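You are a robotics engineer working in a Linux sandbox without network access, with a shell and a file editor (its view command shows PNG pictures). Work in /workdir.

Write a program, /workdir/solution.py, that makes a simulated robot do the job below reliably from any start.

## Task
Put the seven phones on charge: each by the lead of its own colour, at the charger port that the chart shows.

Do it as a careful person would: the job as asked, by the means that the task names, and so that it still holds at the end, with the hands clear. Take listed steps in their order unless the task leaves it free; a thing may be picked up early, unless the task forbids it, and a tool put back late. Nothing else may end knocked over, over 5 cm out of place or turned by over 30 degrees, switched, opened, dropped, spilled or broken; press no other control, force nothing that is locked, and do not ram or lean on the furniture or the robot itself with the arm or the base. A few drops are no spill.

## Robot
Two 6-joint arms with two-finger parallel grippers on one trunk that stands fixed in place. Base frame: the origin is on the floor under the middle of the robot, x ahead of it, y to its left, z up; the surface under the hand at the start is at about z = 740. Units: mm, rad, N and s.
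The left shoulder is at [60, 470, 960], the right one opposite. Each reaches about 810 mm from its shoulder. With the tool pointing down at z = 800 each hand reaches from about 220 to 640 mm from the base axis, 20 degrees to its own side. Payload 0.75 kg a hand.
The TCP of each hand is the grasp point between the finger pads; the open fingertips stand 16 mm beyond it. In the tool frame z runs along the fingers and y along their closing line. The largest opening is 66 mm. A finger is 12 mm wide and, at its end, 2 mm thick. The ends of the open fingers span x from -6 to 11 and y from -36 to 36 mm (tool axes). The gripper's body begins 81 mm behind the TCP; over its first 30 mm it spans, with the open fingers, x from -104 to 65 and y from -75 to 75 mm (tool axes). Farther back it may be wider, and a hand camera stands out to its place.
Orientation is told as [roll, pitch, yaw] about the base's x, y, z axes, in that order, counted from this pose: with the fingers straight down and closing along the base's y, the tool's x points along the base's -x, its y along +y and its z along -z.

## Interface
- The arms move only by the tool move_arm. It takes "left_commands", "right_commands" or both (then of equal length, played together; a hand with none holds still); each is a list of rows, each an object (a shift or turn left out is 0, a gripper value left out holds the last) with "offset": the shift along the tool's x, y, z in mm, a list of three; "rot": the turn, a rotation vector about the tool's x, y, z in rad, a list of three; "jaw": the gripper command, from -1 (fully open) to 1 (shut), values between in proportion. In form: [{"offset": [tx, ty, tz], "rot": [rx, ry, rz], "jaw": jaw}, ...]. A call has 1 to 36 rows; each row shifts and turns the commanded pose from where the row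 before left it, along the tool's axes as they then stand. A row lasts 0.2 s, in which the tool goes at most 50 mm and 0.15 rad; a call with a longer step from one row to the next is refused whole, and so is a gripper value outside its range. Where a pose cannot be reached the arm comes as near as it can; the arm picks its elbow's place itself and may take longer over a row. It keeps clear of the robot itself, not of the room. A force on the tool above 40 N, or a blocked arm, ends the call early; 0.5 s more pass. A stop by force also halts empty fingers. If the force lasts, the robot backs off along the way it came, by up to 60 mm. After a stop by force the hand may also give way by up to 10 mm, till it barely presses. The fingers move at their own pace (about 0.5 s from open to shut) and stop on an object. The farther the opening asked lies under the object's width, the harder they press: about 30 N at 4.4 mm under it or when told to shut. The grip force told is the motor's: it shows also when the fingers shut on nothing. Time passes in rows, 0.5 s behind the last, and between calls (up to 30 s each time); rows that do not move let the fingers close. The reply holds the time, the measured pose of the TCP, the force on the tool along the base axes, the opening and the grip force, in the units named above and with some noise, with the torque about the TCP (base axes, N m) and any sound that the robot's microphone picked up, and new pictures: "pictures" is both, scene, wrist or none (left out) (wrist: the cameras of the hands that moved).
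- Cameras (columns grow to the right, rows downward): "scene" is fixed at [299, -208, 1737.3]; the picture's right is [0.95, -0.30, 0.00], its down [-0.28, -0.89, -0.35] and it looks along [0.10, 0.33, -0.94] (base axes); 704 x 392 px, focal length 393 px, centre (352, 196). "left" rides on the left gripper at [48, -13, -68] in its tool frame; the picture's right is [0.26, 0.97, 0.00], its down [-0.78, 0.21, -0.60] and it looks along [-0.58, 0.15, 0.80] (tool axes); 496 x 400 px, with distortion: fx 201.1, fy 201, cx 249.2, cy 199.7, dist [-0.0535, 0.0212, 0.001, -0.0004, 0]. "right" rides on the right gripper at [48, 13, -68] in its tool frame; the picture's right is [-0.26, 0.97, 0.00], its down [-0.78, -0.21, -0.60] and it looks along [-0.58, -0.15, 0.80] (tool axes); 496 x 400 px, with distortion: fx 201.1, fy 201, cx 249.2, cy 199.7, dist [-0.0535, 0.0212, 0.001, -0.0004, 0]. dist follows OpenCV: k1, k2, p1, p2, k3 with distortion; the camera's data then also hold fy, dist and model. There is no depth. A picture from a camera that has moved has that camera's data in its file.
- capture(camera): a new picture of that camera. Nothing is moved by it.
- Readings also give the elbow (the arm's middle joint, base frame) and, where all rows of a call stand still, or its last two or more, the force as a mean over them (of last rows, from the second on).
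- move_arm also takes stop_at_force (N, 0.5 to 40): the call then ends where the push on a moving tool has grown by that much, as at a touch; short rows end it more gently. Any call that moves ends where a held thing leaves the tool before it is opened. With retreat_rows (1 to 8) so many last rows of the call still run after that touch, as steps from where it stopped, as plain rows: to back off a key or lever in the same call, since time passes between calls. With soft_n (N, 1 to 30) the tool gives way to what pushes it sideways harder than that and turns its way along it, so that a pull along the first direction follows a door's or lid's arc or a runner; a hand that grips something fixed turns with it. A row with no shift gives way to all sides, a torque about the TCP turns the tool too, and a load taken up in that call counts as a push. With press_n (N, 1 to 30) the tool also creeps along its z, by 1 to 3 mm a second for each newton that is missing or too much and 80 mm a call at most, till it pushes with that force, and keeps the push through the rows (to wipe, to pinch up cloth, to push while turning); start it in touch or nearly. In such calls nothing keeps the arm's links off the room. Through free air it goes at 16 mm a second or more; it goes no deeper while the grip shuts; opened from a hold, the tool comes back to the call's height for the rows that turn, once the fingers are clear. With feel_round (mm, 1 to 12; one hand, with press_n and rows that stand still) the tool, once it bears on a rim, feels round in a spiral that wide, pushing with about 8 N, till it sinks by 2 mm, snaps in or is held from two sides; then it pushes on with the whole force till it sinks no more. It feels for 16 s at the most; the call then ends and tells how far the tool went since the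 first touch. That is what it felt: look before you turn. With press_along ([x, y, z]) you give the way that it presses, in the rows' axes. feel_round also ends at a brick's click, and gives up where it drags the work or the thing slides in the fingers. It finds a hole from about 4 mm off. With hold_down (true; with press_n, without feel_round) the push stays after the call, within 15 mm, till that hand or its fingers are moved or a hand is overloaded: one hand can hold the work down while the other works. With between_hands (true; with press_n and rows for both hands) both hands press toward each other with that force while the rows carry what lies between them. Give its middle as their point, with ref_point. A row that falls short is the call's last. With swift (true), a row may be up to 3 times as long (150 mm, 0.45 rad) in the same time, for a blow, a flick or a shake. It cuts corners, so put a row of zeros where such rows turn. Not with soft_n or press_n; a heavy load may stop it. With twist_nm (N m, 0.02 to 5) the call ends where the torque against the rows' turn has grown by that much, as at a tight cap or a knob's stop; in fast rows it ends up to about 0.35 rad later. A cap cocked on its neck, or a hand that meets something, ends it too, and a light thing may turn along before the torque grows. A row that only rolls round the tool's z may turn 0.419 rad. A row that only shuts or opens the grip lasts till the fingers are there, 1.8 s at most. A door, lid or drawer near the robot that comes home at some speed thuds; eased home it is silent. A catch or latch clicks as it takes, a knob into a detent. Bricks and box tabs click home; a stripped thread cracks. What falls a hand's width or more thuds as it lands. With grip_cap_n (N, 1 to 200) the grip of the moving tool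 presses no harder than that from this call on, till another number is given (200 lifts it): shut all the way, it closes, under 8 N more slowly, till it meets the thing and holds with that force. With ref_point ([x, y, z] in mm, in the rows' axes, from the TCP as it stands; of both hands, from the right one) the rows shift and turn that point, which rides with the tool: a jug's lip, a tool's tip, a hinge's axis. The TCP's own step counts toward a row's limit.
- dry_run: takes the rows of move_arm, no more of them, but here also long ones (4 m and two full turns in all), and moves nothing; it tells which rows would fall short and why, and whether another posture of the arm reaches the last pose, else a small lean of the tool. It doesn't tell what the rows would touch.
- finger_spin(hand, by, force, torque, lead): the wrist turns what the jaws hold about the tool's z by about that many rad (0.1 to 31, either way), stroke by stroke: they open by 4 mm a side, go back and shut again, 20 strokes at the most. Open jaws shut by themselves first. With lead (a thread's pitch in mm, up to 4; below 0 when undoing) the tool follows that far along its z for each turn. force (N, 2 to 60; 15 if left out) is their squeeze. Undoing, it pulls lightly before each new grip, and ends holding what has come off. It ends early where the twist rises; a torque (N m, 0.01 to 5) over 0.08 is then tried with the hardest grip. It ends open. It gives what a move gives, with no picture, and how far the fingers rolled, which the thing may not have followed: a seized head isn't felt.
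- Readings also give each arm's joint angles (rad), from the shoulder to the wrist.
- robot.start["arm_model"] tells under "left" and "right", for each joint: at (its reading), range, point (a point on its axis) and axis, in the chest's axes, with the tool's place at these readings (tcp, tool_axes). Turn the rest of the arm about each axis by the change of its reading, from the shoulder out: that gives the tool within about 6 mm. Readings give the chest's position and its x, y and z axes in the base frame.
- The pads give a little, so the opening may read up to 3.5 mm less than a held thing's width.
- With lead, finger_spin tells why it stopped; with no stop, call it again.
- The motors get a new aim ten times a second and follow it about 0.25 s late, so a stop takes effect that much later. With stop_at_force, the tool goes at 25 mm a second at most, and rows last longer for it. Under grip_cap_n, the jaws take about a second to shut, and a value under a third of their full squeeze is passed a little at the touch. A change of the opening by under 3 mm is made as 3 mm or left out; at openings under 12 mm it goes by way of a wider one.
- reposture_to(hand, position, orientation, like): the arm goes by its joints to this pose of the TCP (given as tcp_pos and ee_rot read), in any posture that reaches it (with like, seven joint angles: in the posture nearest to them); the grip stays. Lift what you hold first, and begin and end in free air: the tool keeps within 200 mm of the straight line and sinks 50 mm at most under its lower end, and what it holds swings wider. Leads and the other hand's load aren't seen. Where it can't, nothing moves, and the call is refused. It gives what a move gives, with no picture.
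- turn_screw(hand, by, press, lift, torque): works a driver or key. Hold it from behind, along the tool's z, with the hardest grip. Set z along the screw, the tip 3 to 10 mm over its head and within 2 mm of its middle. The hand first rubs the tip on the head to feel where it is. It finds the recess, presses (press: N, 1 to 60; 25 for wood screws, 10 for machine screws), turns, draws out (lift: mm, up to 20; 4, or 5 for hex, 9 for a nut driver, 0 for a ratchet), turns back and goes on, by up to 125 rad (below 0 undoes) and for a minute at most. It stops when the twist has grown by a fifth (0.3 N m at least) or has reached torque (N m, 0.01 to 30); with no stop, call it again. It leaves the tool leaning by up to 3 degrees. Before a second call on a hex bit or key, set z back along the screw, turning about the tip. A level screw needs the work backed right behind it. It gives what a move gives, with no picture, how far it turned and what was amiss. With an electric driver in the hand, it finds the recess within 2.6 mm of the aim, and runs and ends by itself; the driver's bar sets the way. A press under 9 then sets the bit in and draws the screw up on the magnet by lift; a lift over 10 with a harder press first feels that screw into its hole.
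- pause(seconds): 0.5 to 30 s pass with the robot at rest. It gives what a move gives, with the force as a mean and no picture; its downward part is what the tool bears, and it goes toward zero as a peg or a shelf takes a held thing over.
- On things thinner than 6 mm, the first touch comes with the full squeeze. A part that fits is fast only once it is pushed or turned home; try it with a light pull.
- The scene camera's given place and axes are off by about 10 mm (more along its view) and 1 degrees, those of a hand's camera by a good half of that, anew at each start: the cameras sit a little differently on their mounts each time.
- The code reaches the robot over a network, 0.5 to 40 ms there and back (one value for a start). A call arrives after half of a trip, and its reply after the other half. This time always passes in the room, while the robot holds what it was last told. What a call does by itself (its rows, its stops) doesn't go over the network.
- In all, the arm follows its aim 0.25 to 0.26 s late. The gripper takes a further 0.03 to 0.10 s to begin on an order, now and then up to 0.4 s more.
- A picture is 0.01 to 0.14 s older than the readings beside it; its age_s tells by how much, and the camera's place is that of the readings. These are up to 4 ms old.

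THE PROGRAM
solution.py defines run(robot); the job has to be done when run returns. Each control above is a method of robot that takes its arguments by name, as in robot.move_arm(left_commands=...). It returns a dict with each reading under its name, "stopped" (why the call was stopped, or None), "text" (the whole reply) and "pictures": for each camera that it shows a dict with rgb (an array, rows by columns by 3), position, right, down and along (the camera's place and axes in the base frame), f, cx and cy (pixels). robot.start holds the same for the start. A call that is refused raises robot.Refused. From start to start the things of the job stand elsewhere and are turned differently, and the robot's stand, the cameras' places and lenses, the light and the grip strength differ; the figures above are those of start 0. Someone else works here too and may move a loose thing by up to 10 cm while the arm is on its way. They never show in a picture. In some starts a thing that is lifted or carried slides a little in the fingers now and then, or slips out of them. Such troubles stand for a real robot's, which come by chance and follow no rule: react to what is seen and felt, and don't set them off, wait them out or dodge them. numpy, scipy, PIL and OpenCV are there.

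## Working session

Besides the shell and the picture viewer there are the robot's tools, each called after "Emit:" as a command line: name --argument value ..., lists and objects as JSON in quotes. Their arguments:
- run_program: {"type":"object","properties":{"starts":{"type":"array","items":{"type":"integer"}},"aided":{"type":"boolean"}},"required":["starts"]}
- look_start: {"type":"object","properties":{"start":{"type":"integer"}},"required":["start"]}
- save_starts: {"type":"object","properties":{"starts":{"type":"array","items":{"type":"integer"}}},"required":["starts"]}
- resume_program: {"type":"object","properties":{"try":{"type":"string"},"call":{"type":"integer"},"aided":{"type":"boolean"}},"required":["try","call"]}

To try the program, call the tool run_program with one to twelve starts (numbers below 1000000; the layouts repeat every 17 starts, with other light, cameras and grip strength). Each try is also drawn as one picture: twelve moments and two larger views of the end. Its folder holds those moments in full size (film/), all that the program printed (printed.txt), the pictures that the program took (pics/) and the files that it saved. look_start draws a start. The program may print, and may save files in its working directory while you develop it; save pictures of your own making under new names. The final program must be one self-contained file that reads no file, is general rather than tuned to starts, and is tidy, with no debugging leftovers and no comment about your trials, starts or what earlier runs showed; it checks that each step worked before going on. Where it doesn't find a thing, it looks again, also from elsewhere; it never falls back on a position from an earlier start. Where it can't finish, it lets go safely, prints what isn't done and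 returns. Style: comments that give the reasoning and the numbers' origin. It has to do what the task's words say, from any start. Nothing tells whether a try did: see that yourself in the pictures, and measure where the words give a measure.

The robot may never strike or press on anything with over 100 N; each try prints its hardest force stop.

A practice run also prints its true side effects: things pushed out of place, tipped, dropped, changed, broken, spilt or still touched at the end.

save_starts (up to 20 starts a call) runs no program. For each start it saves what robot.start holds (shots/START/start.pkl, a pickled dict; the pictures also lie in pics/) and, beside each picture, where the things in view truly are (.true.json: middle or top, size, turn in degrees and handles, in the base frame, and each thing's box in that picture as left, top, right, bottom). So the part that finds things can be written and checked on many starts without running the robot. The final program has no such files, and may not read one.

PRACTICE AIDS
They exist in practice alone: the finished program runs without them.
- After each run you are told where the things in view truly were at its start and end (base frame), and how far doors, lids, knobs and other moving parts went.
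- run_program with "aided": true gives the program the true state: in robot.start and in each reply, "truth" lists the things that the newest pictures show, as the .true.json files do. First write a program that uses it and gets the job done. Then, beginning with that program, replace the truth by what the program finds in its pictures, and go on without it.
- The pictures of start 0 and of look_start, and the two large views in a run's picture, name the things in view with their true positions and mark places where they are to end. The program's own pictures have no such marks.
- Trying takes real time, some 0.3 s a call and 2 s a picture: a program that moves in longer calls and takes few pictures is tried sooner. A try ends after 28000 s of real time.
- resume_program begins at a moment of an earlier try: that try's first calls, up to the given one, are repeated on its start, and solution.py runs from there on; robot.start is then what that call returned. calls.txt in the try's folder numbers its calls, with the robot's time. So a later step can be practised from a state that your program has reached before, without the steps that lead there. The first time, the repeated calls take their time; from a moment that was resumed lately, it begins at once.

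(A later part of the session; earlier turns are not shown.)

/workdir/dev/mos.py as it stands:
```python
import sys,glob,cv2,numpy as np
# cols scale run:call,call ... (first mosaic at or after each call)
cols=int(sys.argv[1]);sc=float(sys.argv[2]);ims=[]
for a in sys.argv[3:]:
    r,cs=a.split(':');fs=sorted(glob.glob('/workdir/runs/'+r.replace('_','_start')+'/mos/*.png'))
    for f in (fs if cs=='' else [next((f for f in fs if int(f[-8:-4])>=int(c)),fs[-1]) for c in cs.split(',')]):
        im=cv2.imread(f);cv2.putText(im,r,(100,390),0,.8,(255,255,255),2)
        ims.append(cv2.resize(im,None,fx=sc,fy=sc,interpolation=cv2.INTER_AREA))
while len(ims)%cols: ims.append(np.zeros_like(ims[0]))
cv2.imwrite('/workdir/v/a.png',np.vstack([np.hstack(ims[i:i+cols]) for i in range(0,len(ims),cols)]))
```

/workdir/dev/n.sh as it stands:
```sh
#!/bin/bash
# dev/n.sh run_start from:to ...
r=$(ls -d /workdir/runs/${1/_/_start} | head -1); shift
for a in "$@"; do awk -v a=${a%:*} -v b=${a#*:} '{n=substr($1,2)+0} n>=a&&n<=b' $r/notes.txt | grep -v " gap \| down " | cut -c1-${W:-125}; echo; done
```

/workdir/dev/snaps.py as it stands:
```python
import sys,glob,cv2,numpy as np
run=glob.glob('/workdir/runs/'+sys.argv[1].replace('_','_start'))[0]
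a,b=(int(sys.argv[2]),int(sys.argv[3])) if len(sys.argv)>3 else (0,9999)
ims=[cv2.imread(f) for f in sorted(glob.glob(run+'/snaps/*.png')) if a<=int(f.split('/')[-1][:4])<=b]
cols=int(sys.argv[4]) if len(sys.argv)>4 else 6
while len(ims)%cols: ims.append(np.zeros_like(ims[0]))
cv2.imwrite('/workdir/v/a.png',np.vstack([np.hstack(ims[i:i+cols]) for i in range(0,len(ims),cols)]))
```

View /workdir/v/a.png

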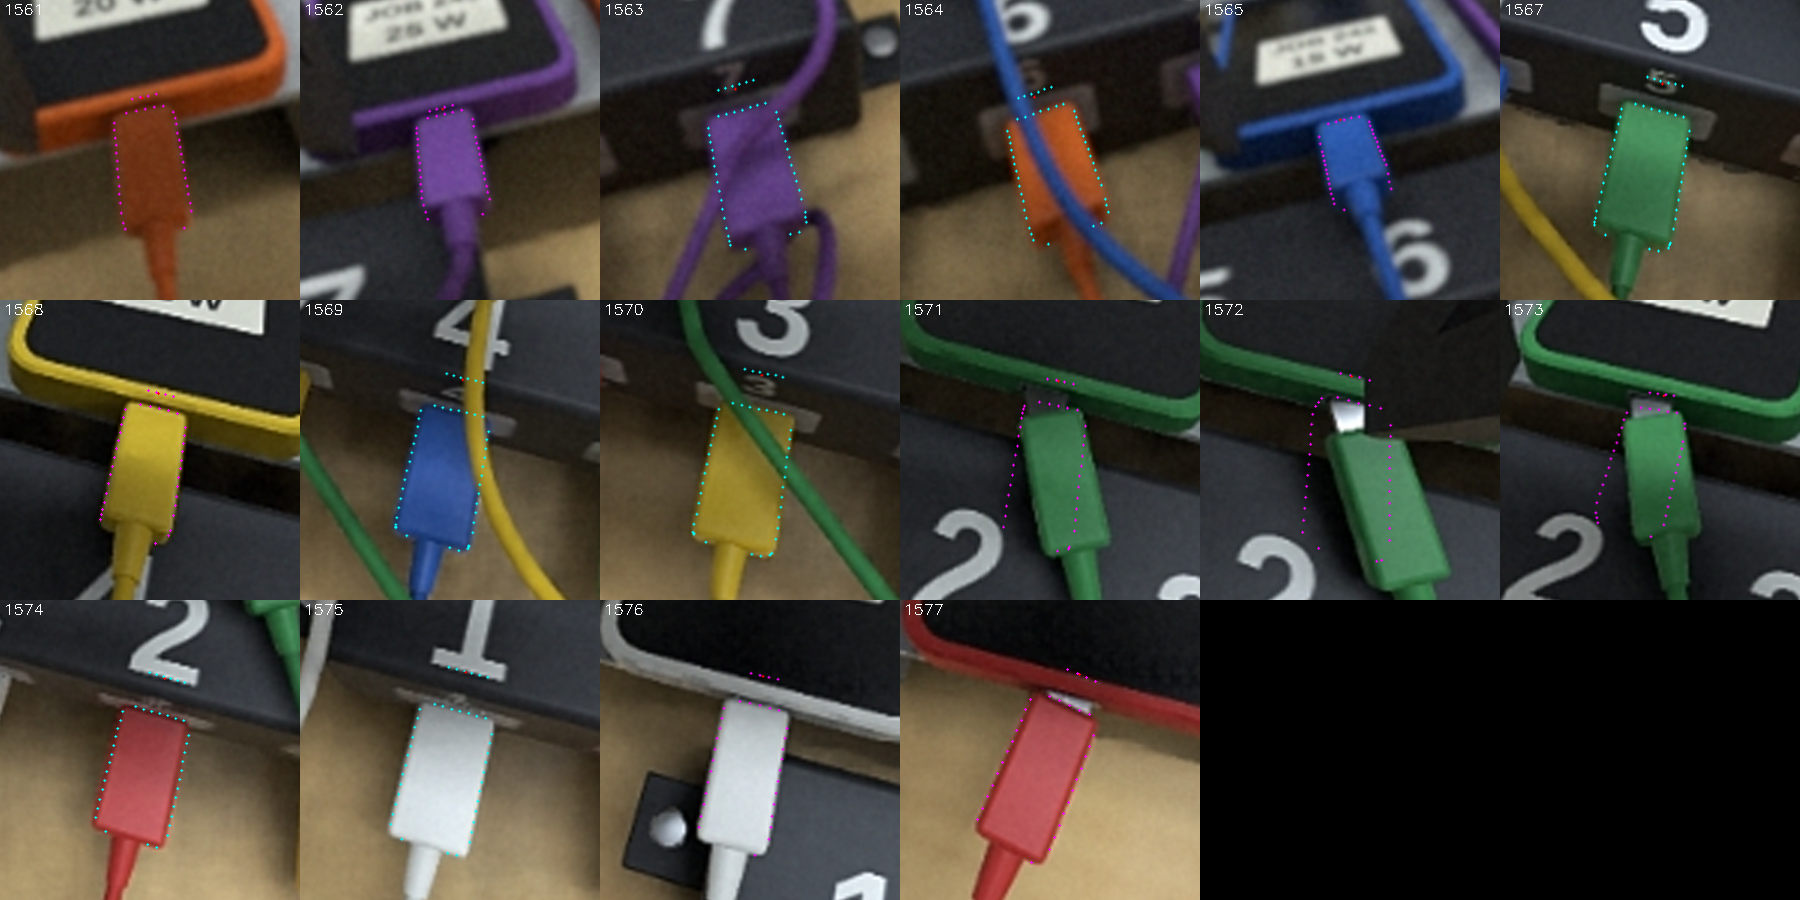

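```bash
cd /workdir && W=150 dev/n.sh 025_9 125:200 | grep -v "  gap\|  feel" | head -70
```

```text
#125 ===== purple wide 31.29
#127   find [-44.17  20.06   0.  ] wide 0.88 0.88 [-21.77  32.75   4.28] 24.40
#127   hemmed 0 0
#127   grip None
#127   place [-150.   -110.      4.38] 2.13 0.76
#128   place [-150.   -110.      4.38] 2.13 0.43
#128   shift left 30.00 15
#130   aim 0.95 77 [-0.45 -0.35  1.1  -1.48 -2.64 -0.65] [-22.22  32.4    5.39]
#131   aim 0.99 80 [ 0.36  0.31 -0.31  0.89 -1.05 -0.32] [-21.86  32.71   5.08]
#136   shut 15.90 31.60 [ 0.54 -0.14  1.09  0.22 -0.74 -0.08]
#137   lay flat 78.00 0.00
#143 ===== purple wide 46.99
#144   find [-163.65 -110.      0.  ] wide 0.90 0.90 [-142.1   -90.52    4.7 ] 41.14
#144   hemmed 0 0
#144   grip (14 0.69 right 25.00 15)
#147   aim 0.88 71 [-0.42  0.11  1.86 -5.25 -7.31 -0.72] [-142.52  -90.41    6.55]
#148   aim 0.86 70 [ 0.61  0.52 -0.83  0.24 -1.38  0.94] [-141.91  -89.89    5.72]
#153   shut 17.20 32.10 [-1.11  0.62  0.49  0.05 -0.21 -0.74]
#156   measure 0.95 53 [ -1.96  -0.14   2.08 -14.33   3.12   0.76] 17.20
#156   locate (0.88 56 [-0.1  -0.09  0.01 -0.08  0.01  0.04])
#157   measure 0.96 53 [-0.42  0.12  0.1  -0.29  0.35  0.55] 17.20
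#157   locate (0.84 76 [-0.34 -0.07  0.23  0.09  0.01  0.03])
#168   push 2.00 [-1.21  0.35  0.1 ] [-12.4  -8.3   4.9] False False
#169   push 4.00 [-1.09  0.81 -0.15] [-10.9  -5.4   5.2] False False
#170   push 6.00 [-1.07  1.09 -0.24] [-15.7  -7.8   5. ] False False
#171   push 8.00 [-0.88  1.34 -0.22] [-13.9  -4.7   4.4] False False
#172   push 10.00 [-0.77  1.5  -0.31] [-17.8  -5.2   5.2] False False
#173   push 12.00 [-0.68  1.68 -0.32] [-20.7  -7.7   3.7] False False
#174   push 14.00 [-0.68  1.78 -0.33] [-21.5  -4.9   3.4] False False
#175   push 16.00 [-0.57  1.97 -0.42] [-23.   -4.7   2.5] False False
#176   push 18.00 [-0.76  2.09 -0.33] [-24.5  -3.7   3.4] False False
#177   relaxed [-0.78  0.82 -0.61] [-4.8 -1.7  4.5] False
#177   MISSED
#178   measure 0.64 32 [ 3.46 -0.47 -2.22  0.49  7.87 -2.71] 15.90
#178   locate (0.82 72 [-0.28  0.18 -0.14 -0.    0.04  0.07])
#179   measure 0.71 36 [-2.07 -0.2   0.72  0.89 -3.79 -0.44] 15.90
#179   locate (0.86 100 [0.37 0.01 0.04 0.06 0.08 0.07])
#190   push 2.00 [ 0.55 -0.59 -2.15] [-6.6 -2.2  6.2] False False
#191   push 4.00 [ 0.58 -0.38 -2.36] [-11.1  -5.1   6.1] False False
#192   push 6.00 [ 0.69 -0.28 -2.26] [-11.9  -3.9   4. ] False False
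#193   push 8.00 [ 0.61  0.14 -2.21] [-16.7  -7.7   5.3] False False
#194   push 10.00 [ 0.71  0.28 -2.11] [-15.6  -5.3   5.7] False False
#195   push 12.00 [ 0.73  0.44 -2.21] [-19.3  -6.7   4.8] False False
#196   push 14.00 [ 0.9   0.65 -2.3 ] [-17.3  -1.7   4.8] False False
#197   push 16.00 [ 1.01  0.79 -2.36] [-20.5  -1.9   3.7] False False
#198   push 18.00 [ 1.12  1.05 -2.54] [-23.9  -3.8   5.1] False False
#199   push 20.00 [ 1.22  1.26 -2.53] [-26.   -4.    4.2] False False
#200   push 22.00 [ 0.64  0.34 -3.22] [-2.8 -3.1  0.6] False True
```

```bash
cd /workdir && python dev/snaps.py 025_9 143 360 7
```

```text
(no output)
```

View /workdir/v/a.png

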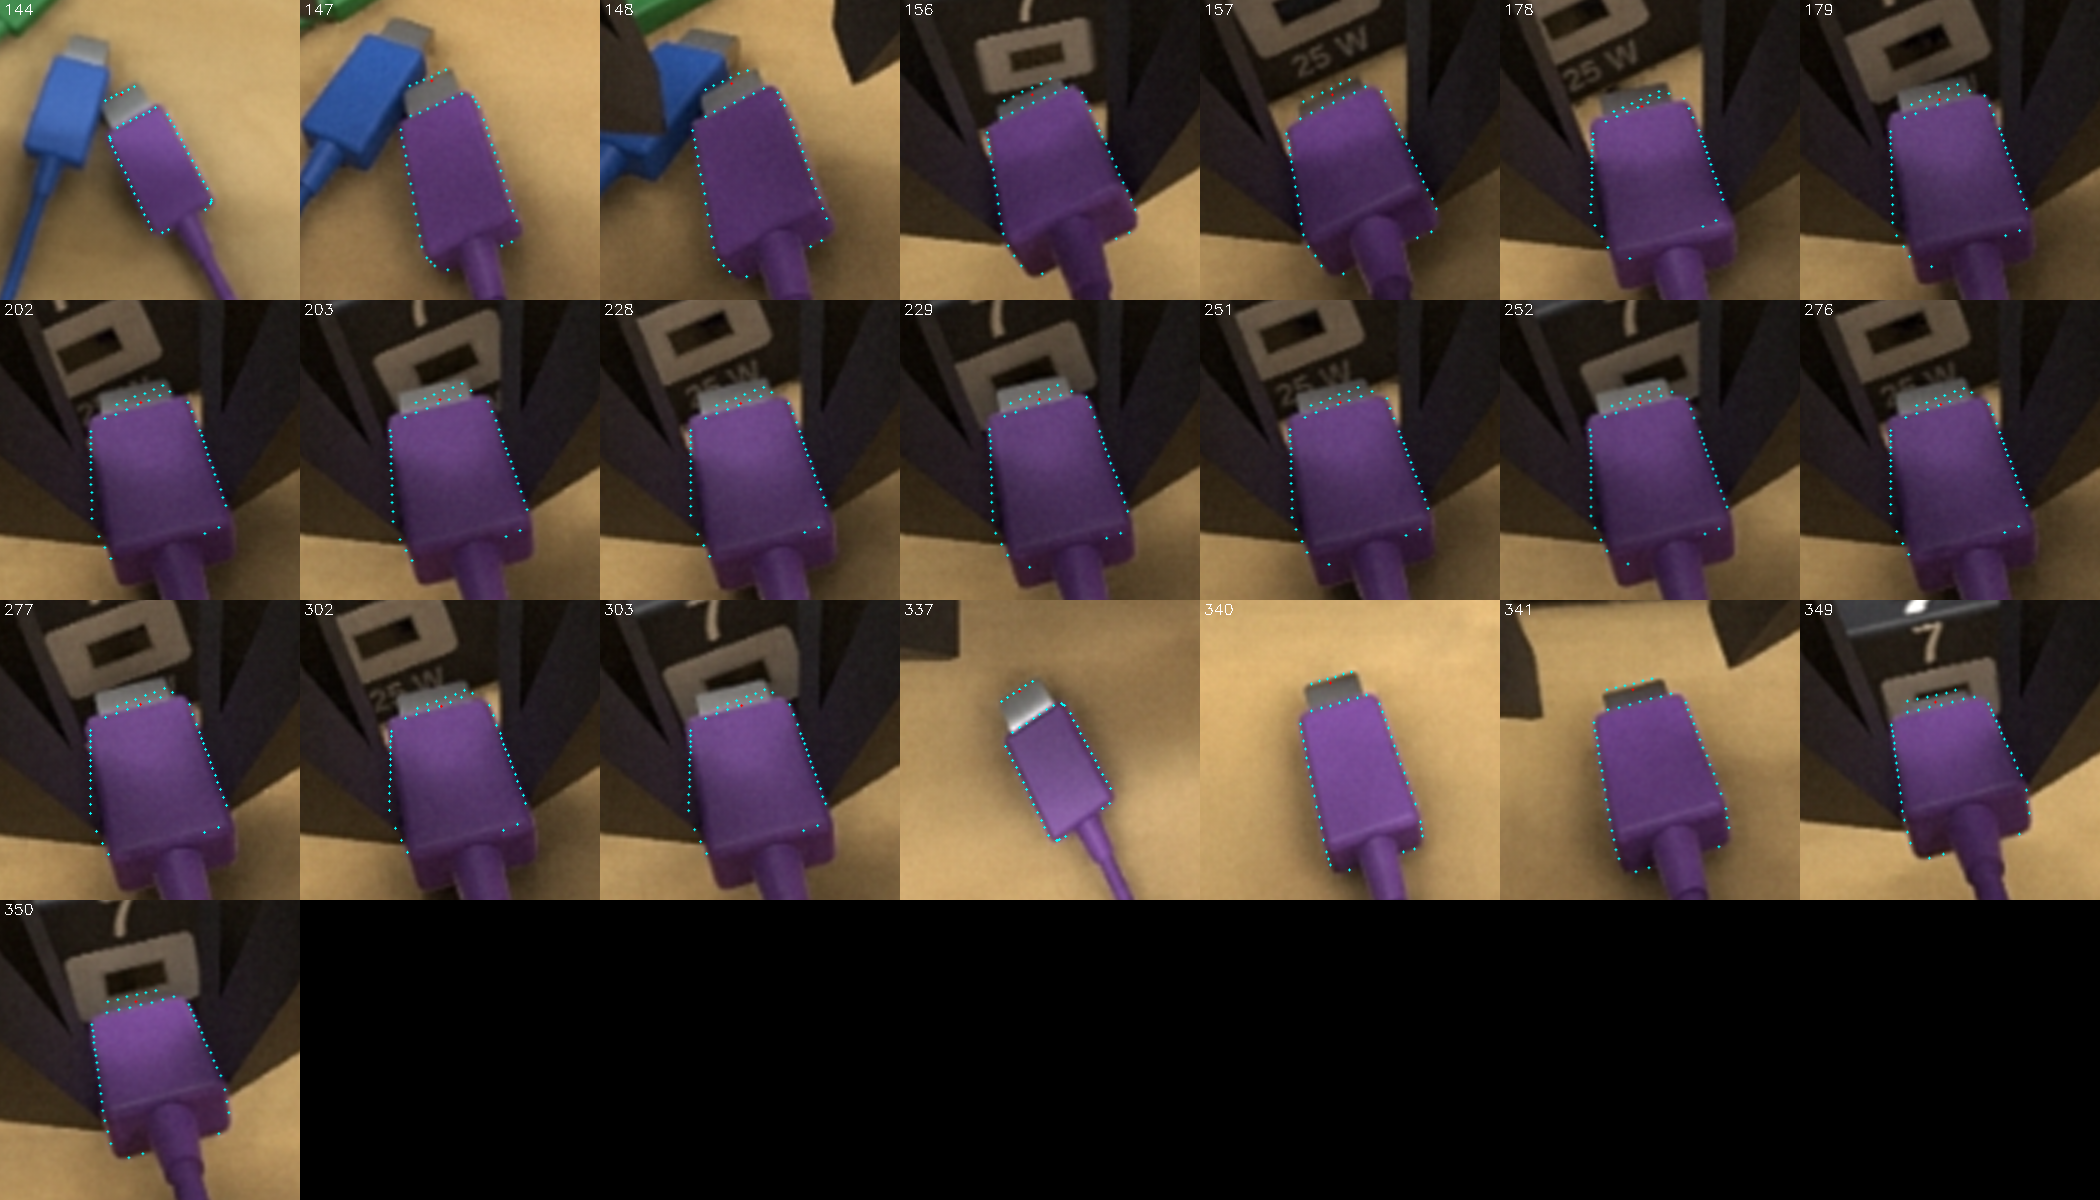

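```bash
cd /workdir && W=150 dev/n.sh 025_4 423:845 | grep -v "  gap\|  feel\|  push\|locate" | head -110; python dev/snaps.py 025_4 424 830 9
```

```text
#423 ===== room purple narrow
#424   find [ -42.73 -103.62    0.  ] narrow 0.84 0.84 [ -62.44 -109.94    3.68] -86.48
#424   find [ -42.73 -103.62    0.  ] wide 0.77 0.47 [ -47.99 -116.74    4.35] -103.07
#424 ===== purple wide 65.78
#425   find [ -45.46 -103.1     0.  ] narrow 0.81 0.51 [ -62.51 -109.92    3.77] -86.68
#425   find [ -45.46 -103.1     0.  ] wide 0.73 0.73 [ -47.25 -116.62    4.1 ] -103.78
#425   hemmed 0 0
#425   grip None
#425   place [ -70.   -140.      4.38] 0.36 0.36
#426   place [ -70.   -140.      4.38] 0.36 0.36
#426   shift left 20.00 12
#429   aim 0.95 77 [-0.7   2.38  1.88 11.48 -2.21  8.03] [ -47.95 -114.24    5.99]
#430   aim 0.98 79 [-0.25  0.13 -0.31  0.03  0.49 -0.25] [ -48.2  -114.11    5.68]
#434   SIDESTEP 3 11.73 39.84
#440   shut 16.10 30.30 [ 5.61 -1.38  0.44 -0.18 -0.61 -0.59]
#441   lay flat 22 0.00
#447 ===== purple wide 67.95
#448   find [ -83.65 -140.      0.  ] wide 0.90 0.90 [ -43.86 -116.77    4.99] -49.40
#448   find [ -83.65 -140.      0.  ] narrow 0.85 0.55 [-105.75 -119.83    3.54] -97.14
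#449   hemmed 0 0
#449   grip (8.29 0.23 left 30.00 15)
#451   aim 1.00 81 [-1.02 -0.15  1.18  7.43 -3.81  2.84] [ -44.88 -116.92    6.17]
#452   aim 0.94 76 [ 0.05  0.12  0.57  0.37 -0.71  0.02] [ -44.83 -116.8     6.74]
#457   shut 16.90 29.50 [-2.28 -0.49  0.4   0.25 -0.23 -0.41]
#460   measure 0.94 46 [ 1.61  0.23 -0.13 10.88 -1.4   0.12] 16.90
#461   measure 0.78 39 [-0.13 -0.35  0.17  0.04  0.07 -0.66] 16.90
#483   relaxed [ 1.74  0.63 -3.16] [-0.8  1.   1.3] False
#483   MISSED
#484   measure 0.80 41 [ 1.78 -0.35  0.47 -0.07 -3.45 -1.71] 16.00
#485   measure 0.76 37 [-2.47  0.77 -0.82 -0.01  5.66  2.67] 16.00
#506   relaxed [ 3.08  0.2  -1.35] [ 1.  -3.9  5. ] False
#506   MISSED
#507   measure 0.70 35 [-1.76 -0.67  0.98 -0.8  -2.55 -1.27] 16.00
#508   measure 0.76 37 [ 0.42  0.17 -0.41 -0.73  3.07  0.62] 16.00
#529   relaxed [ 2.75 -0.97 -2.28] [ 1.7 -5.5  1.4] False
#529   MISSED
#530   measure 0.68 34 [-3.    0.56  2.62 -0.2  -4.7   2.37] 16.00
#531   measure 0.76 37 [ 1.6  -0.02  0.22  0.48 -3.3  -0.63] 16.00
#550   relaxed [ 2.29 -0.15 -1.98] [-1.5 -2.1  5.8] False
#550   MISSED
#551   measure 0.70 35 [-0.77  0.28  0.5  -0.4  -1.39  0.79] 16.00
#552   measure 0.80 41 [ 1.53 -0.13 -0.02  0.07 -3.19 -1.12] 16.00
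#573   relaxed [ 3.85 -1.75 -0.74] [ 2.9 -4.9  3.7] False
#573   MISSED
#574   measure 0.78 40 [-0.91  0.31  1.39 -0.58 -4.52  1.21] 16.00
#575   measure 0.73 37 [ 0.62  0.18 -0.68 -1.17  0.33  0.58] 16.00
#598   relaxed [ 1.33 -0.27 -4.73] [ 0.4 -2.2 -0.8] False
#598   MISSED
#599   measure 0.82 42 [-0.69 -0.14  0.23 -0.96  0.75 -0.26] 16.00
#600   measure 0.78 40 [-0.83 -0.06  0.56 -1.62  0.71  0.4 ] 16.00
#621   relaxed [ 0.21 -1.15 -3.64] [ 0.8 -2.2  0.1] False
#621   MISSED
#622 TROUBLE the plug does not go in
#626 ===== purple wide 74.57
#627   find [ -53.65 -138.      0.  ] narrow 0.91 0.61 [-109.78 -121.17    3.5 ] -94.32
#627   find [ -53.65 -138.      0.  ] wide 0.77 0.77 [ -51.75 -137.71    4.71] -48.88
#627   hemmed 0 0
#627   grip (8.47 0.14 left 30.00 15)
#629   aim 0.98 79 [-0.63 -1.04  0.89  6.66 -8.32  1.78] [ -52.38 -138.74    5.6 ]
#630   aim 0.96 78 [-0.33  0.48  0.53  1.79  0.43 -0.24] [ -52.71 -138.26    6.13]
#635   shut 17.30 30.50 [-1.47 -0.61  0.56 -0.17 -0.51  0.95]
#638   measure 0.89 47 [ 0.05 -0.26  0.91  8.11 -3.27 -1.55] 17.30
#639   measure 0.94 50 [-1.13 -0.05 -0.11  4.88  3.76 -0.04] 17.30
#660   relaxed [ 5.5  -1.12 -2.12] [ 1.7 -5.5  6. ] False
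#660   MISSED
#661   measure 0.65 33 [ 0.03  0.17  1.   -0.5   1.24  0.08] 16.00
#662   measure 0.65 32 [ 3.27 -0.61 -0.08 -0.94 -1.8  -2.19] 16.00
#684   relaxed [ 3.2  -2.42 -1.5 ] [ 1.5 -6.1  3.1] False
#684   MISSED
#685   measure 0.68 34 [-2.61  0.89  2.12 -0.47 -1.68  3.1 ] 16.00
#686   measure 0.72 36 [-2.05  0.29  0.29 -0.67  2.74  1.36] 16.00
#704   relaxed [-2.89 -2.26 -2.37] [-0.2 -2.3  0.2] False
#704   MISSED
#705   measure 0.70 35 [ 0.06  0.01 -0.17 -0.26  0.26  0.19] 16.00
#706   measure 0.66 33 [-1.69  0.32  0.06 -0.33  3.02  1.27] 16.00
#725   relaxed [-4.55 -3.07 -3.33] [  4.8 -11.   -1.1] False
#725   MISSED
#726   measure 0.73 36 [-0.48 -0.33  1.02 -0.48 -2.31 -0.66] 16.00
#727   measure 0.84 41 [ 2.11 -0.06  0.46  0.42 -5.04 -1.08] 16.00
#745   relaxed [-3.04 -2.82 -1.5 ] [ 2.1 -5.   0.2] False
#745   MISSED
#746   measure 0.67 33 [-1.54  0.25 -0.78 -0.06  4.92  1.2 ] 16.00
#747   measure 0.74 37 [ 2.53 -0.37  0.48  0.21 -6.06 -1.72] 16.00
#766   relaxed [-0.63 -0.05 -5.8 ] [  6.8 -10.   -3.1] False
#766   MISSED
#767   measure 0.66 35 [-2.26  0.68  2.34 -0.53 -7.11  2.22] 16.00
#768   measure 0.63 33 [-0.37  0.23  0.63 -0.07 -1.41  0.68] 16.00
#786   relaxed [-2.26 -1.44 -5.96] [ 6.7 -9.6  1.7] False
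#786   MISSED
#787 TROUBLE the plug does not go in
#791 ===== tug purple wide
#792   drag 7.77 bare [-24.14  -5.44   2.  ] 59.52 [-54.14 -57.4    2.  ] [-34.86 -11.27   2.  ] left 25.00 0
#799   shut 0.00 23.40 [ 1.21 -0.62  3.99 -1.22 -0.77 -0.2 ]
#804 ===== purple wide 82.69
#806   find [ -70. -138.    0.] wide 0.95 0.95 [ -81.09 -132.2     4.97] -59.27
#806   find [ -70. -138.    0.] narrow 0.84 0.54 [-114.17 -117.32    3.5 ] -97.54
#806   hemmed 0 0
#806   grip (8.48 0.03 left 30.00 15)
#808   aim 0.96 78 [-0.43  0.68  0.64  6.38 -0.09  1.45] [ -81.52 -131.52    5.61]
#809   aim 0.99 80 [ 0.36 -0.28 -0.57  0.29 -1.35 -0.29] [ -81.16 -131.8     5.03]
#814   shut 16.00 30.00 [ 0.89  1.55  1.9  -0.58 -0.76  0.55]
#817   measure 0.90 44 [ 1.22  0.04 -0.01  0.44 -3.63 -0.78] 16.00
#818   measure 0.96 47 [ 0.54  0.13 -0.29  0.04  0.06  0.13] 16.00
#839   relaxed [10.4  -0.25 -0.01] [-1.3 -3.9  5.7] True
#842 ===== purple narrow 85.24
#844   find [ -70. -138.    0.] narrow 0.85 0.85 [-115.78 -118.22    3.64] -97.55
#845   hemmed 0 0
#845   grip None
#845   place [-180. -180.    4.] 1.03 0.35
```

View /workdir/v/a.png

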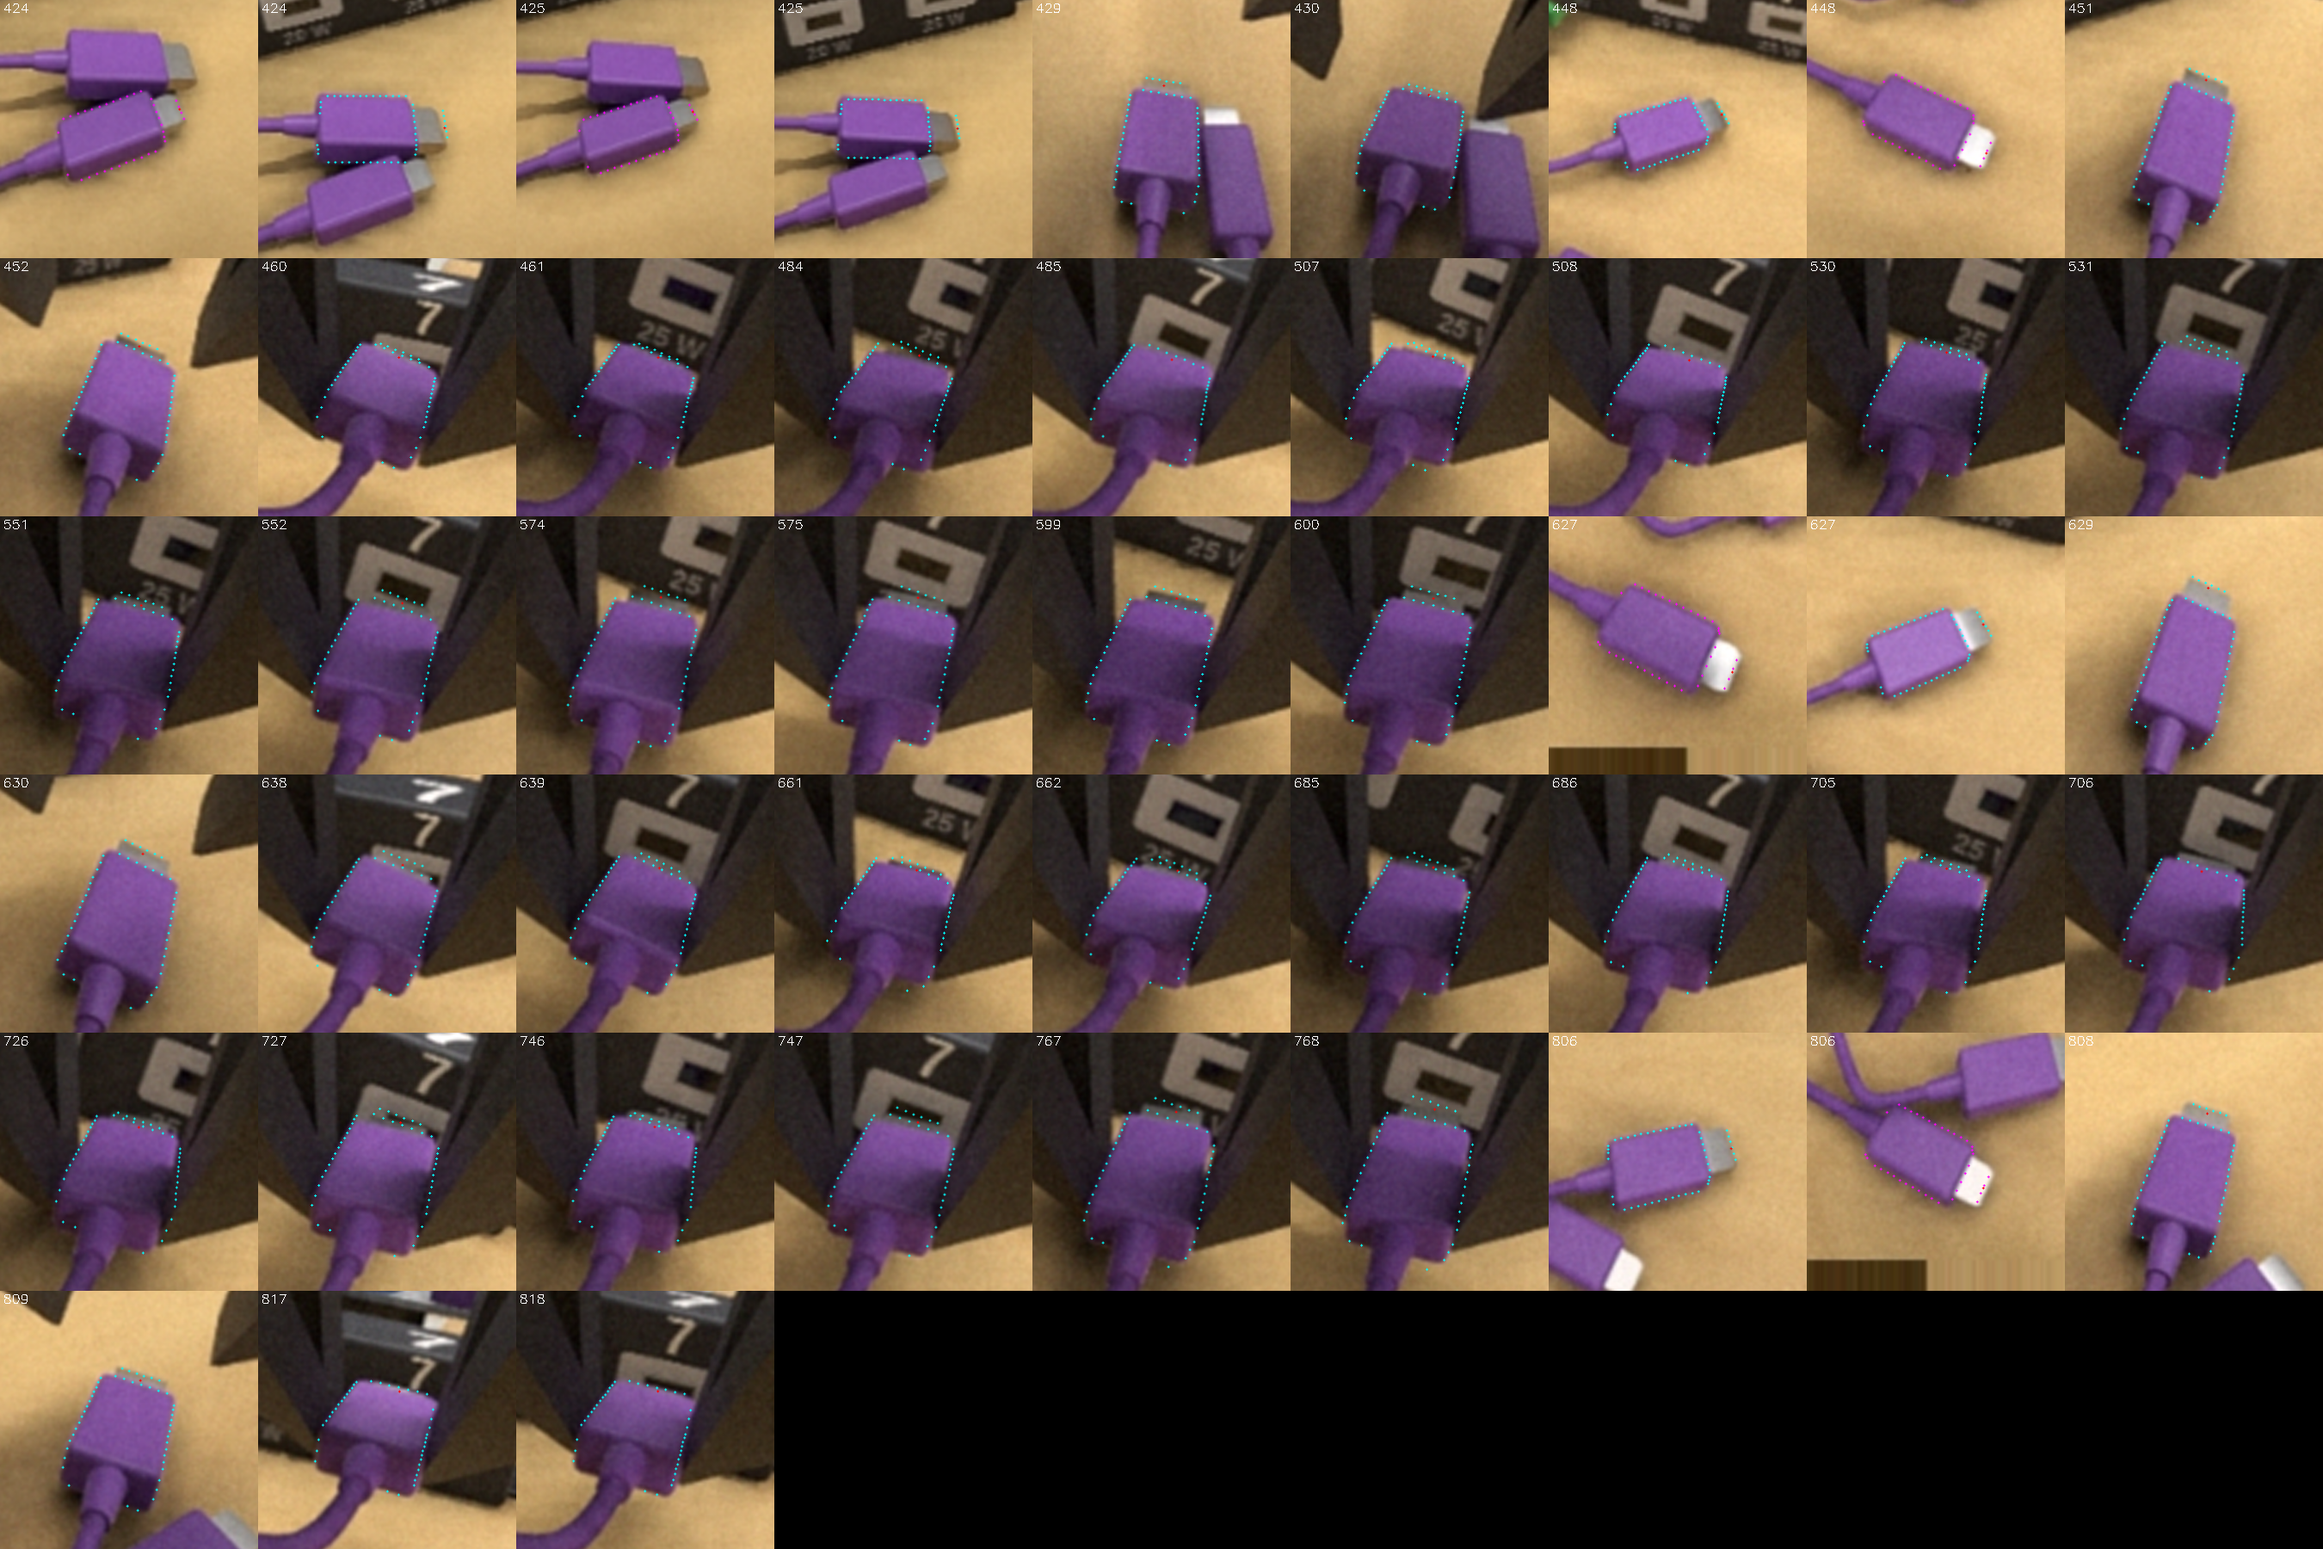

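```bash
cd /workdir && W=140 dev/n.sh 025_13 700:845 | grep -v "  gap\|  feel\|  push\|locate\|  seen\|  aim" | head -60;  W=140 dev/n.sh 025_13 1136:1560 | grep -v "  gap\|  feel\|  push\|locate\|  seen\|hemmed\|  find" | head -120; python dev/mos.py 3 0.7 025_13:
```

```text
#702 ===== purple wide 159.78
#703   find [-83.44 -47.52   0.  ] wide 0.64 0.64 [-12.39 -34.95   3.93] -68.11
#708   find [-50. 110.   0.] wide 0.86 0.86 [ -9.29 -42.09   4.04] -60.61
#709   hemmed 105 36
#711   drag 1.40 bare [-38.64   5.7    2.  ] -42.60 [-38.64  45.7    2.  ] [-26.43   4.76   3.2 ] left 0.00 0
#718   shut 2.20 23.90 [-2.59  1.21  0.48 -0.29 -0.78  0.11]
#723 ===== purple wide 164.70
#724   find [-26.43   4.76   0.  ] wide 0.97 0.97 [-10.35   7.13   4.1 ] -41.80
#724   hemmed 0 0
#724   grip None
#724   place [ -90.   -120.      4.38] 1.67 1.28
#725   place [ -80.   -120.      4.38] 1.67 1.29
#725   shift left 25.00 18
#733   shut 15.90 24.10 [-0.49 -2.87  0.89 -0.6  -1.12 -0.16]
#735   lay flat 78.00 -0.00
#741 ===== purple wide 169.51
#742   find [ -93.65 -120.      0.  ] wide 0.82 0.82 [ -65.12 -112.91    4.26] -37.45
#742   hemmed 25 0
#744   drag -3.31 wide [ -65.12 -112.91    4.26] -37.45 [-102.29 -104.62    4.38] [-115.94 -104.62    4.88] left 30.00 15
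#752   shut 8.40 24.50 [-0.93 -1.05  0.85  0.03 -1.31 -0.48]
#757 ===== purple wide 172.51
#758   find [-115.94 -104.62    0.  ] wide 0.87 0.87 [-102.6  -110.95    4.81] -66.07
#758   hemmed 32 0
#760   drag -3.29 wide [-102.6  -110.95    4.81] -66.07 [-134.49  -98.48    4.38] [-148.14  -98.48    5.15] left 30.00 15
#768   shut 18.10 23.80 [ 0.42  1.18 -0.21  0.16 -1.03  6.05]
#771 TROUBLE the fingers shut on something else than the plug alone
#771 ===== purple wide 175.92
#772   find [-111.68  -99.94    0.  ] wide 0.90 0.60 [ -99.67 -108.07    4.71] -65.77
#774   find [ -70. -138.    0.] wide 0.85 0.55 [-101.23 -106.49    4.42] -58.72
#775   find [ -50. -110.    0.] wide 0.75 0.45 [-100.94 -107.56    4.64] -59.40
#776   find [-180. -110.    0.] wide 0.93 0.63 [-100.53 -107.81    4.5 ] -62.04
#786   grip None
#786   place [-130.    -90.      4.38] 0.38 0.37
#787   place [-130.    -90.      4.38] 0.38 0.37
#787   shift left 25.00 15
#795   shut 17.60 23.50 [-0.27  1.44 -0.13 -0.36 -1.19  1.13]
#796   lay on edge 78.00 -0.73
#802 ===== purple wide 181.70
#803   find [-143.65  -90.      0.  ] wide 0.87 0.87 [-127.35  -97.98    4.61] -35.50
#803   hemmed 0 0
#803   grip (9.66 1.03 right 20.00 15)
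#811   SIDESTEP 3 0.00 0.00
#817   shut 16.50 24.20 [0.5  1.95 0.98 0.28 0.11 0.08]
#820   measure 0.80 45 [ 0.46 -0.24  5.22 48.57  0.02  1.09] 16.50
#820 TROUBLE the right hand cannot reach [ -44. -129.   27.]
#820   place [ -80.   -120.      4.38] 0.58 0.41
#821   lay on its side 78.00 0.73
#827 ===== tug purple wide
#828   drag 1.70 bare [-107.29  -66.74    2.  ] 52.00 [-167.4    -6.64    2.  ] [-156.74  -23.56    2.  ] left 0.00 0
#836   shut 4.30 2.60 [ 0.06  0.16  2.77 -0.56 -1.28 -0.11]
#838 TROUBLE stopped in row 11 (left hand): the held thing left the tool; the commanded pose is now the measured one
#841 ===== survey 185.92

#1136 order purple 0 []
#1136 ===== purple wide 218.46
#1137   grip None
#1137   place [-180.   -100.      4.38] 0.39 0.36
#1138   place [-180.   -100.      4.38] 0.39 0.36
#1138   shift left 25.00 21
#1141   aim 0.62 51 [ 0.28 -4.02 -3.45 -5.9  -0.05 -0.06] [-157.18  -77.08    0.74]
#1142   aim 0.68 55 [ 0.46 -0.49  0.61  2.98  0.89  0.16] [-156.72  -77.57    1.35]
#1147   shut 8.10 24.10 [ 2.42 -2.86  3.27 -0.93 -1.4  -0.22]
#1148   lay on its side 78.00 -0.73
#1154 ===== purple wide 221.34
#1169   grip (12.81 1.13 right 20.00 15)
#1172   aim 0.35 28 [ 2.18 -0.98  0.69  3.46 -2.32  0.69] [-175.53 -105.07    4.98]
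#1173   aim 0.32 26 [ 3.53 -1.98 -3.15 -8.68  3.77  0.79] [-174.19 -106.07    1.14]
#1178   shut 8.10 23.60 [0.28 0.75 0.81 0.08 0.27 0.15]
#1178 TROUBLE the fingers are 8.1 mm apart, which is not the plug's width
#1178   place [-170.   -210.      4.38] 1.11 0.89
#1179   lay on its side 78.00 -0.73
#1186 ===== purple wide 227.24
#1190   grip (14 0.02 right 30.00 15)
#1192   aim 0.72 58 [ 5.3  -1.12 -0.79  1.39  2.95 -0.59] [-119.86 -148.21    3.04]
#1193   aim 0.65 53 [ 3.49 -0.49 -1.29 -1.84 -4.38 -1.39] [-116.36 -148.7     1.75]
#1198   shut 8.10 24.20 [ 1.44 -0.11  1.14  0.12  0.13  1.57]
#1198 TROUBLE the fingers are 8.1 mm apart, which is not the plug's width
#1198   place [-170.   -160.      4.38] 0.71 0.71
#1199   lay on its side 78.00 0.73
#1205 ===== tug purple wide
#1206   drag 0.42 bare [-180.65 -122.51    2.  ] 25.99 [-240.75  -62.41    2.  ] [-212.74 -103.82    2.  ] left 0.00 0
#1214   shut 0.00 24.20 [ 1.1  -0.26  2.   -0.89 -1.35 -0.51]
#1219 ===== purple wide 232.39
#1220   grip (11.97 1.03 right 20.00 15)
#1223   aim 0.37 30 [ 0.47 -2.72 -0.    1.04 -0.77 -0.02] [-216.01 -115.92    3.95]
#1224   aim 0.23 19 [ 0.6  -1.93 -2.95 -4.12  4.73 -1.84] [-215.88 -115.13    1.01]
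#1229   shut 8.10 24.00 [ 0.7   0.27  0.78  0.56 -0.08  0.15]
#1229 TROUBLE the fingers are 8.1 mm apart, which is not the plug's width
#1229   place [-180.   -120.      4.38] 0.36 0.36
#1230   lay on its side 78.00 -0.73
#1236 ===== purple wide 234.03
#1250   grip (14 0.30 right 30.00 15)
#1253   aim 0.65 53 [  4.43  -3.26  -0.79 -13.77   8.66   1.4 ] [-185.66 -137.72    3.64]
#1254   aim 0.44 36 [ 4.36 -5.1  -2.2  -2.77 -3.12  1.84] [-181.3  -142.83    1.44]
#1259   shut 8.10 24.20 [-1.09 -1.28  0.8   0.27  0.16  0.13]
#1259 TROUBLE the fingers are 8.1 mm apart, which is not the plug's width
#1259   place [-160.   -120.      4.38] 0.41 0.41
#1260   lay on its side 78.00 0.73
#1266 ===== tug purple wide
#1267   drag 0.19 bare [-164.28  -98.36    2.  ] 18.00 [-164.28  -13.36    2.  ] [-180.38  -49.98    2.  ] left 0.00 0
#1275   shut 0.00 19.10 [ 1.27  0.4   2.41 -1.11 -1.4  -0.33]
#1280 ===== survey 240.97
#1289 order purple 0 []
#1289 ===== purple wide 243.80
#1303   grip None
#1303   place [-180.    -70.      4.38] 0.53 0.53
#1304   place [-180.    -70.      4.38] 0.53 0.53
#1304   shift left 20.00 15
#1306   aim 0.44 36 [-0.76 -1.4   2.8  -2.37 -1.69  0.08] [-228.78  -69.31    6.92]
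#1307   aim 0.40 32 [-0.35 -2.49  1.1  -0.62  7.7   0.31] [-228.37  -70.4     5.22]
#1312   shut 8.10 23.70 [-1.89  0.44 -0.63 -0.68 -1.32 -0.2 ]
#1313   lay on its side 78.00 0.73
#1319 ===== purple wide 248.85
#1332   grip (9.72 1.22 right 20.00 15)
#1335   aim 0.52 42 [ 2.32 -5.44  1.47 -2.77 -1.43  0.96] [-206.34  -87.46    5.86]
#1336   aim 0.51 42 [ 1.15 -1.78  0.16 -0.13  1.49 -0.8 ] [-205.18  -89.24    6.02]
#1340   SIDESTEP 3 0.00 0.00
#1346   shut 8.10 24.20 [3.67 3.39 0.68 0.14 0.19 0.15]
#1346 TROUBLE the fingers are 8.1 mm apart, which is not the plug's width
#1346   place [-170.   -110.      4.38] 0.34 0.34
#1347   lay on its side 78.00 0.73
#1353 ===== purple wide 254.00
#1369   grip (14 0.17 right 30.00 15)
#1372   aim 0.57 46 [ 6.38 -3.16  2.02 -4.26  0.34  0.47] [-176.56 -113.73    6.24]
#1373   aim 0.53 43 [0.19 0.1  1.55 0.46 0.04 0.43] [-176.37 -113.63    7.78]
#1378   shut 8.10 24.10 [ 0.28 -0.59  0.96  0.3   0.07 -0.42]
#1378 TROUBLE the fingers are 8.1 mm apart, which is not the plug's width
#1378   place [-170.   -210.      4.38] 1.03 0.87
#1379   lay on its side 78.00 0.73
#1386 ===== tug purple wide
#1387   drag -0.14 bare [-199.93 -149.18    2.  ] 80.00 [-229.93  -97.22    2.  ] [-206.88 -129.91    2.  ] right 0.00 0
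#1394   shut 1.40 24.00 [-0.1  -0.94  0.91  0.68 -0.01 -0.37]
#1399 ===== purple wide 261.65
#1412 TROUBLE the plug is not to be seen
#1412 ===== tug purple wide
#1413   drag -0.22 bare [-208.02  -90.84    2.  ] 8.00 [-250.52  -17.23    2.  ] [-244.81  -36.4     2.  ] right 0.00 0
#1421   shut 0.80 23.90 [-0.52 -3.2   0.7   0.19  0.06 -0.38]
#1426 ===== purple wide 267.25
#1439 TROUBLE the plug is not to be seen
#1439 ===== survey 270.79
#1448 order purple 0 []
#1448 ===== purple wide 273.91
#1462   grip (0.77 2.37 right 15.00 12)
#1466   aim 0.33 27 [-3.36 -1.4   1.1   2.91  3.62 -2.39] [-290.76  -46.31    5.23]
#1467   aim 0.16 13 [-0.9   1.14 -1.2   5.09  5.29 -1.11] [-288.3   -43.76    2.93]
#1472   shut 8.10 24.00 [-2.03 -0.57  0.78 -0.08  0.19 -0.25]
#1472 TROUBLE the fingers are 8.1 mm apart, which is not the plug's width
#1472   place [-180.    -80.      4.38] 1.33 1.33
#1473   lay on its side 78.00 0.73
#1480 ===== purple wide 278.99
#1483   drag -2.71 wide [-196.07  -64.04    4.66] 59.36 [-189.36  -35.77    4.38] [-203.01  -35.77    5.52] right 25.00 15
#1485   aim 0.95 77 [ 1.    0.01 -0.6  -2.79  0.52  0.11] [-195.07  -64.03    4.06]
#1486   aim 0.80 65 [ 1.03  1.25 -1.12  5.24 -2.9   1.83] [-194.04  -62.78    2.94]
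#1491   shut 16.20 24.00 [ 2.52 -2.48  1.14  0.23  0.06 -2.31]
#1496 ===== purple wide 280.99
#1497   grip (14 0.71 right 25.00 15)
#1499   aim 0.86 70 [ 0.36 -0.19  1.88  9.62  8.51  0.21] [-204.33  -30.96    6.9 ]
#1500   aim 0.72 58 [ 0.13  0.63 -0.06  5.1   3.95  2.27] [-204.2   -30.32    6.83]
#1505   shut 17.80 24.20 [ 2.35 -1.71  0.89  0.25 -0.03 -3.47]
#1508 TROUBLE the fingers shut on something else than the plug alone
#1508 ===== tug purple wide
#1509   drag 0.04 bare [-147.56  -56.59    2.  ] 36.00 [-190.06   17.03    2.  ] [-184.15  -12.39    2.  ] left 0.00 0
#1517   shut 0.00 18.80 [ 1.39 -0.22  2.62 -1.44 -1.23 -0.35]
#1522 ===== purple wide 283.59
#1523   grip (14 0.28 right 30.00 15)
#1526   aim 0.76 62 [ 0.71  0.04  1.49 12.77  2.46  0.18] [-182.47   23.14    5.56]
#1527   aim 0.59 47 [ 2.52  1.21 -0.76  5.72  1.25  1.23] [-179.95   24.36    4.79]
#1532   shut 16.20 23.90 [ 0.1  -0.93  1.13 -0.16 -0.18 -1.59]
#1535   measure 0.88 50 [-3.83  0.2   0.28  0.32  4.64  0.7 ] 16.20
#1536   measure 0.86 49 [-0.94  0.35  0.42 -0.16  0.73 -0.23] 16.20
#1557   relaxed [ 8.54  0.3  -0.49] [ 5.6 11.6 -2.7] True
#1560 ===== survey 285.58
```

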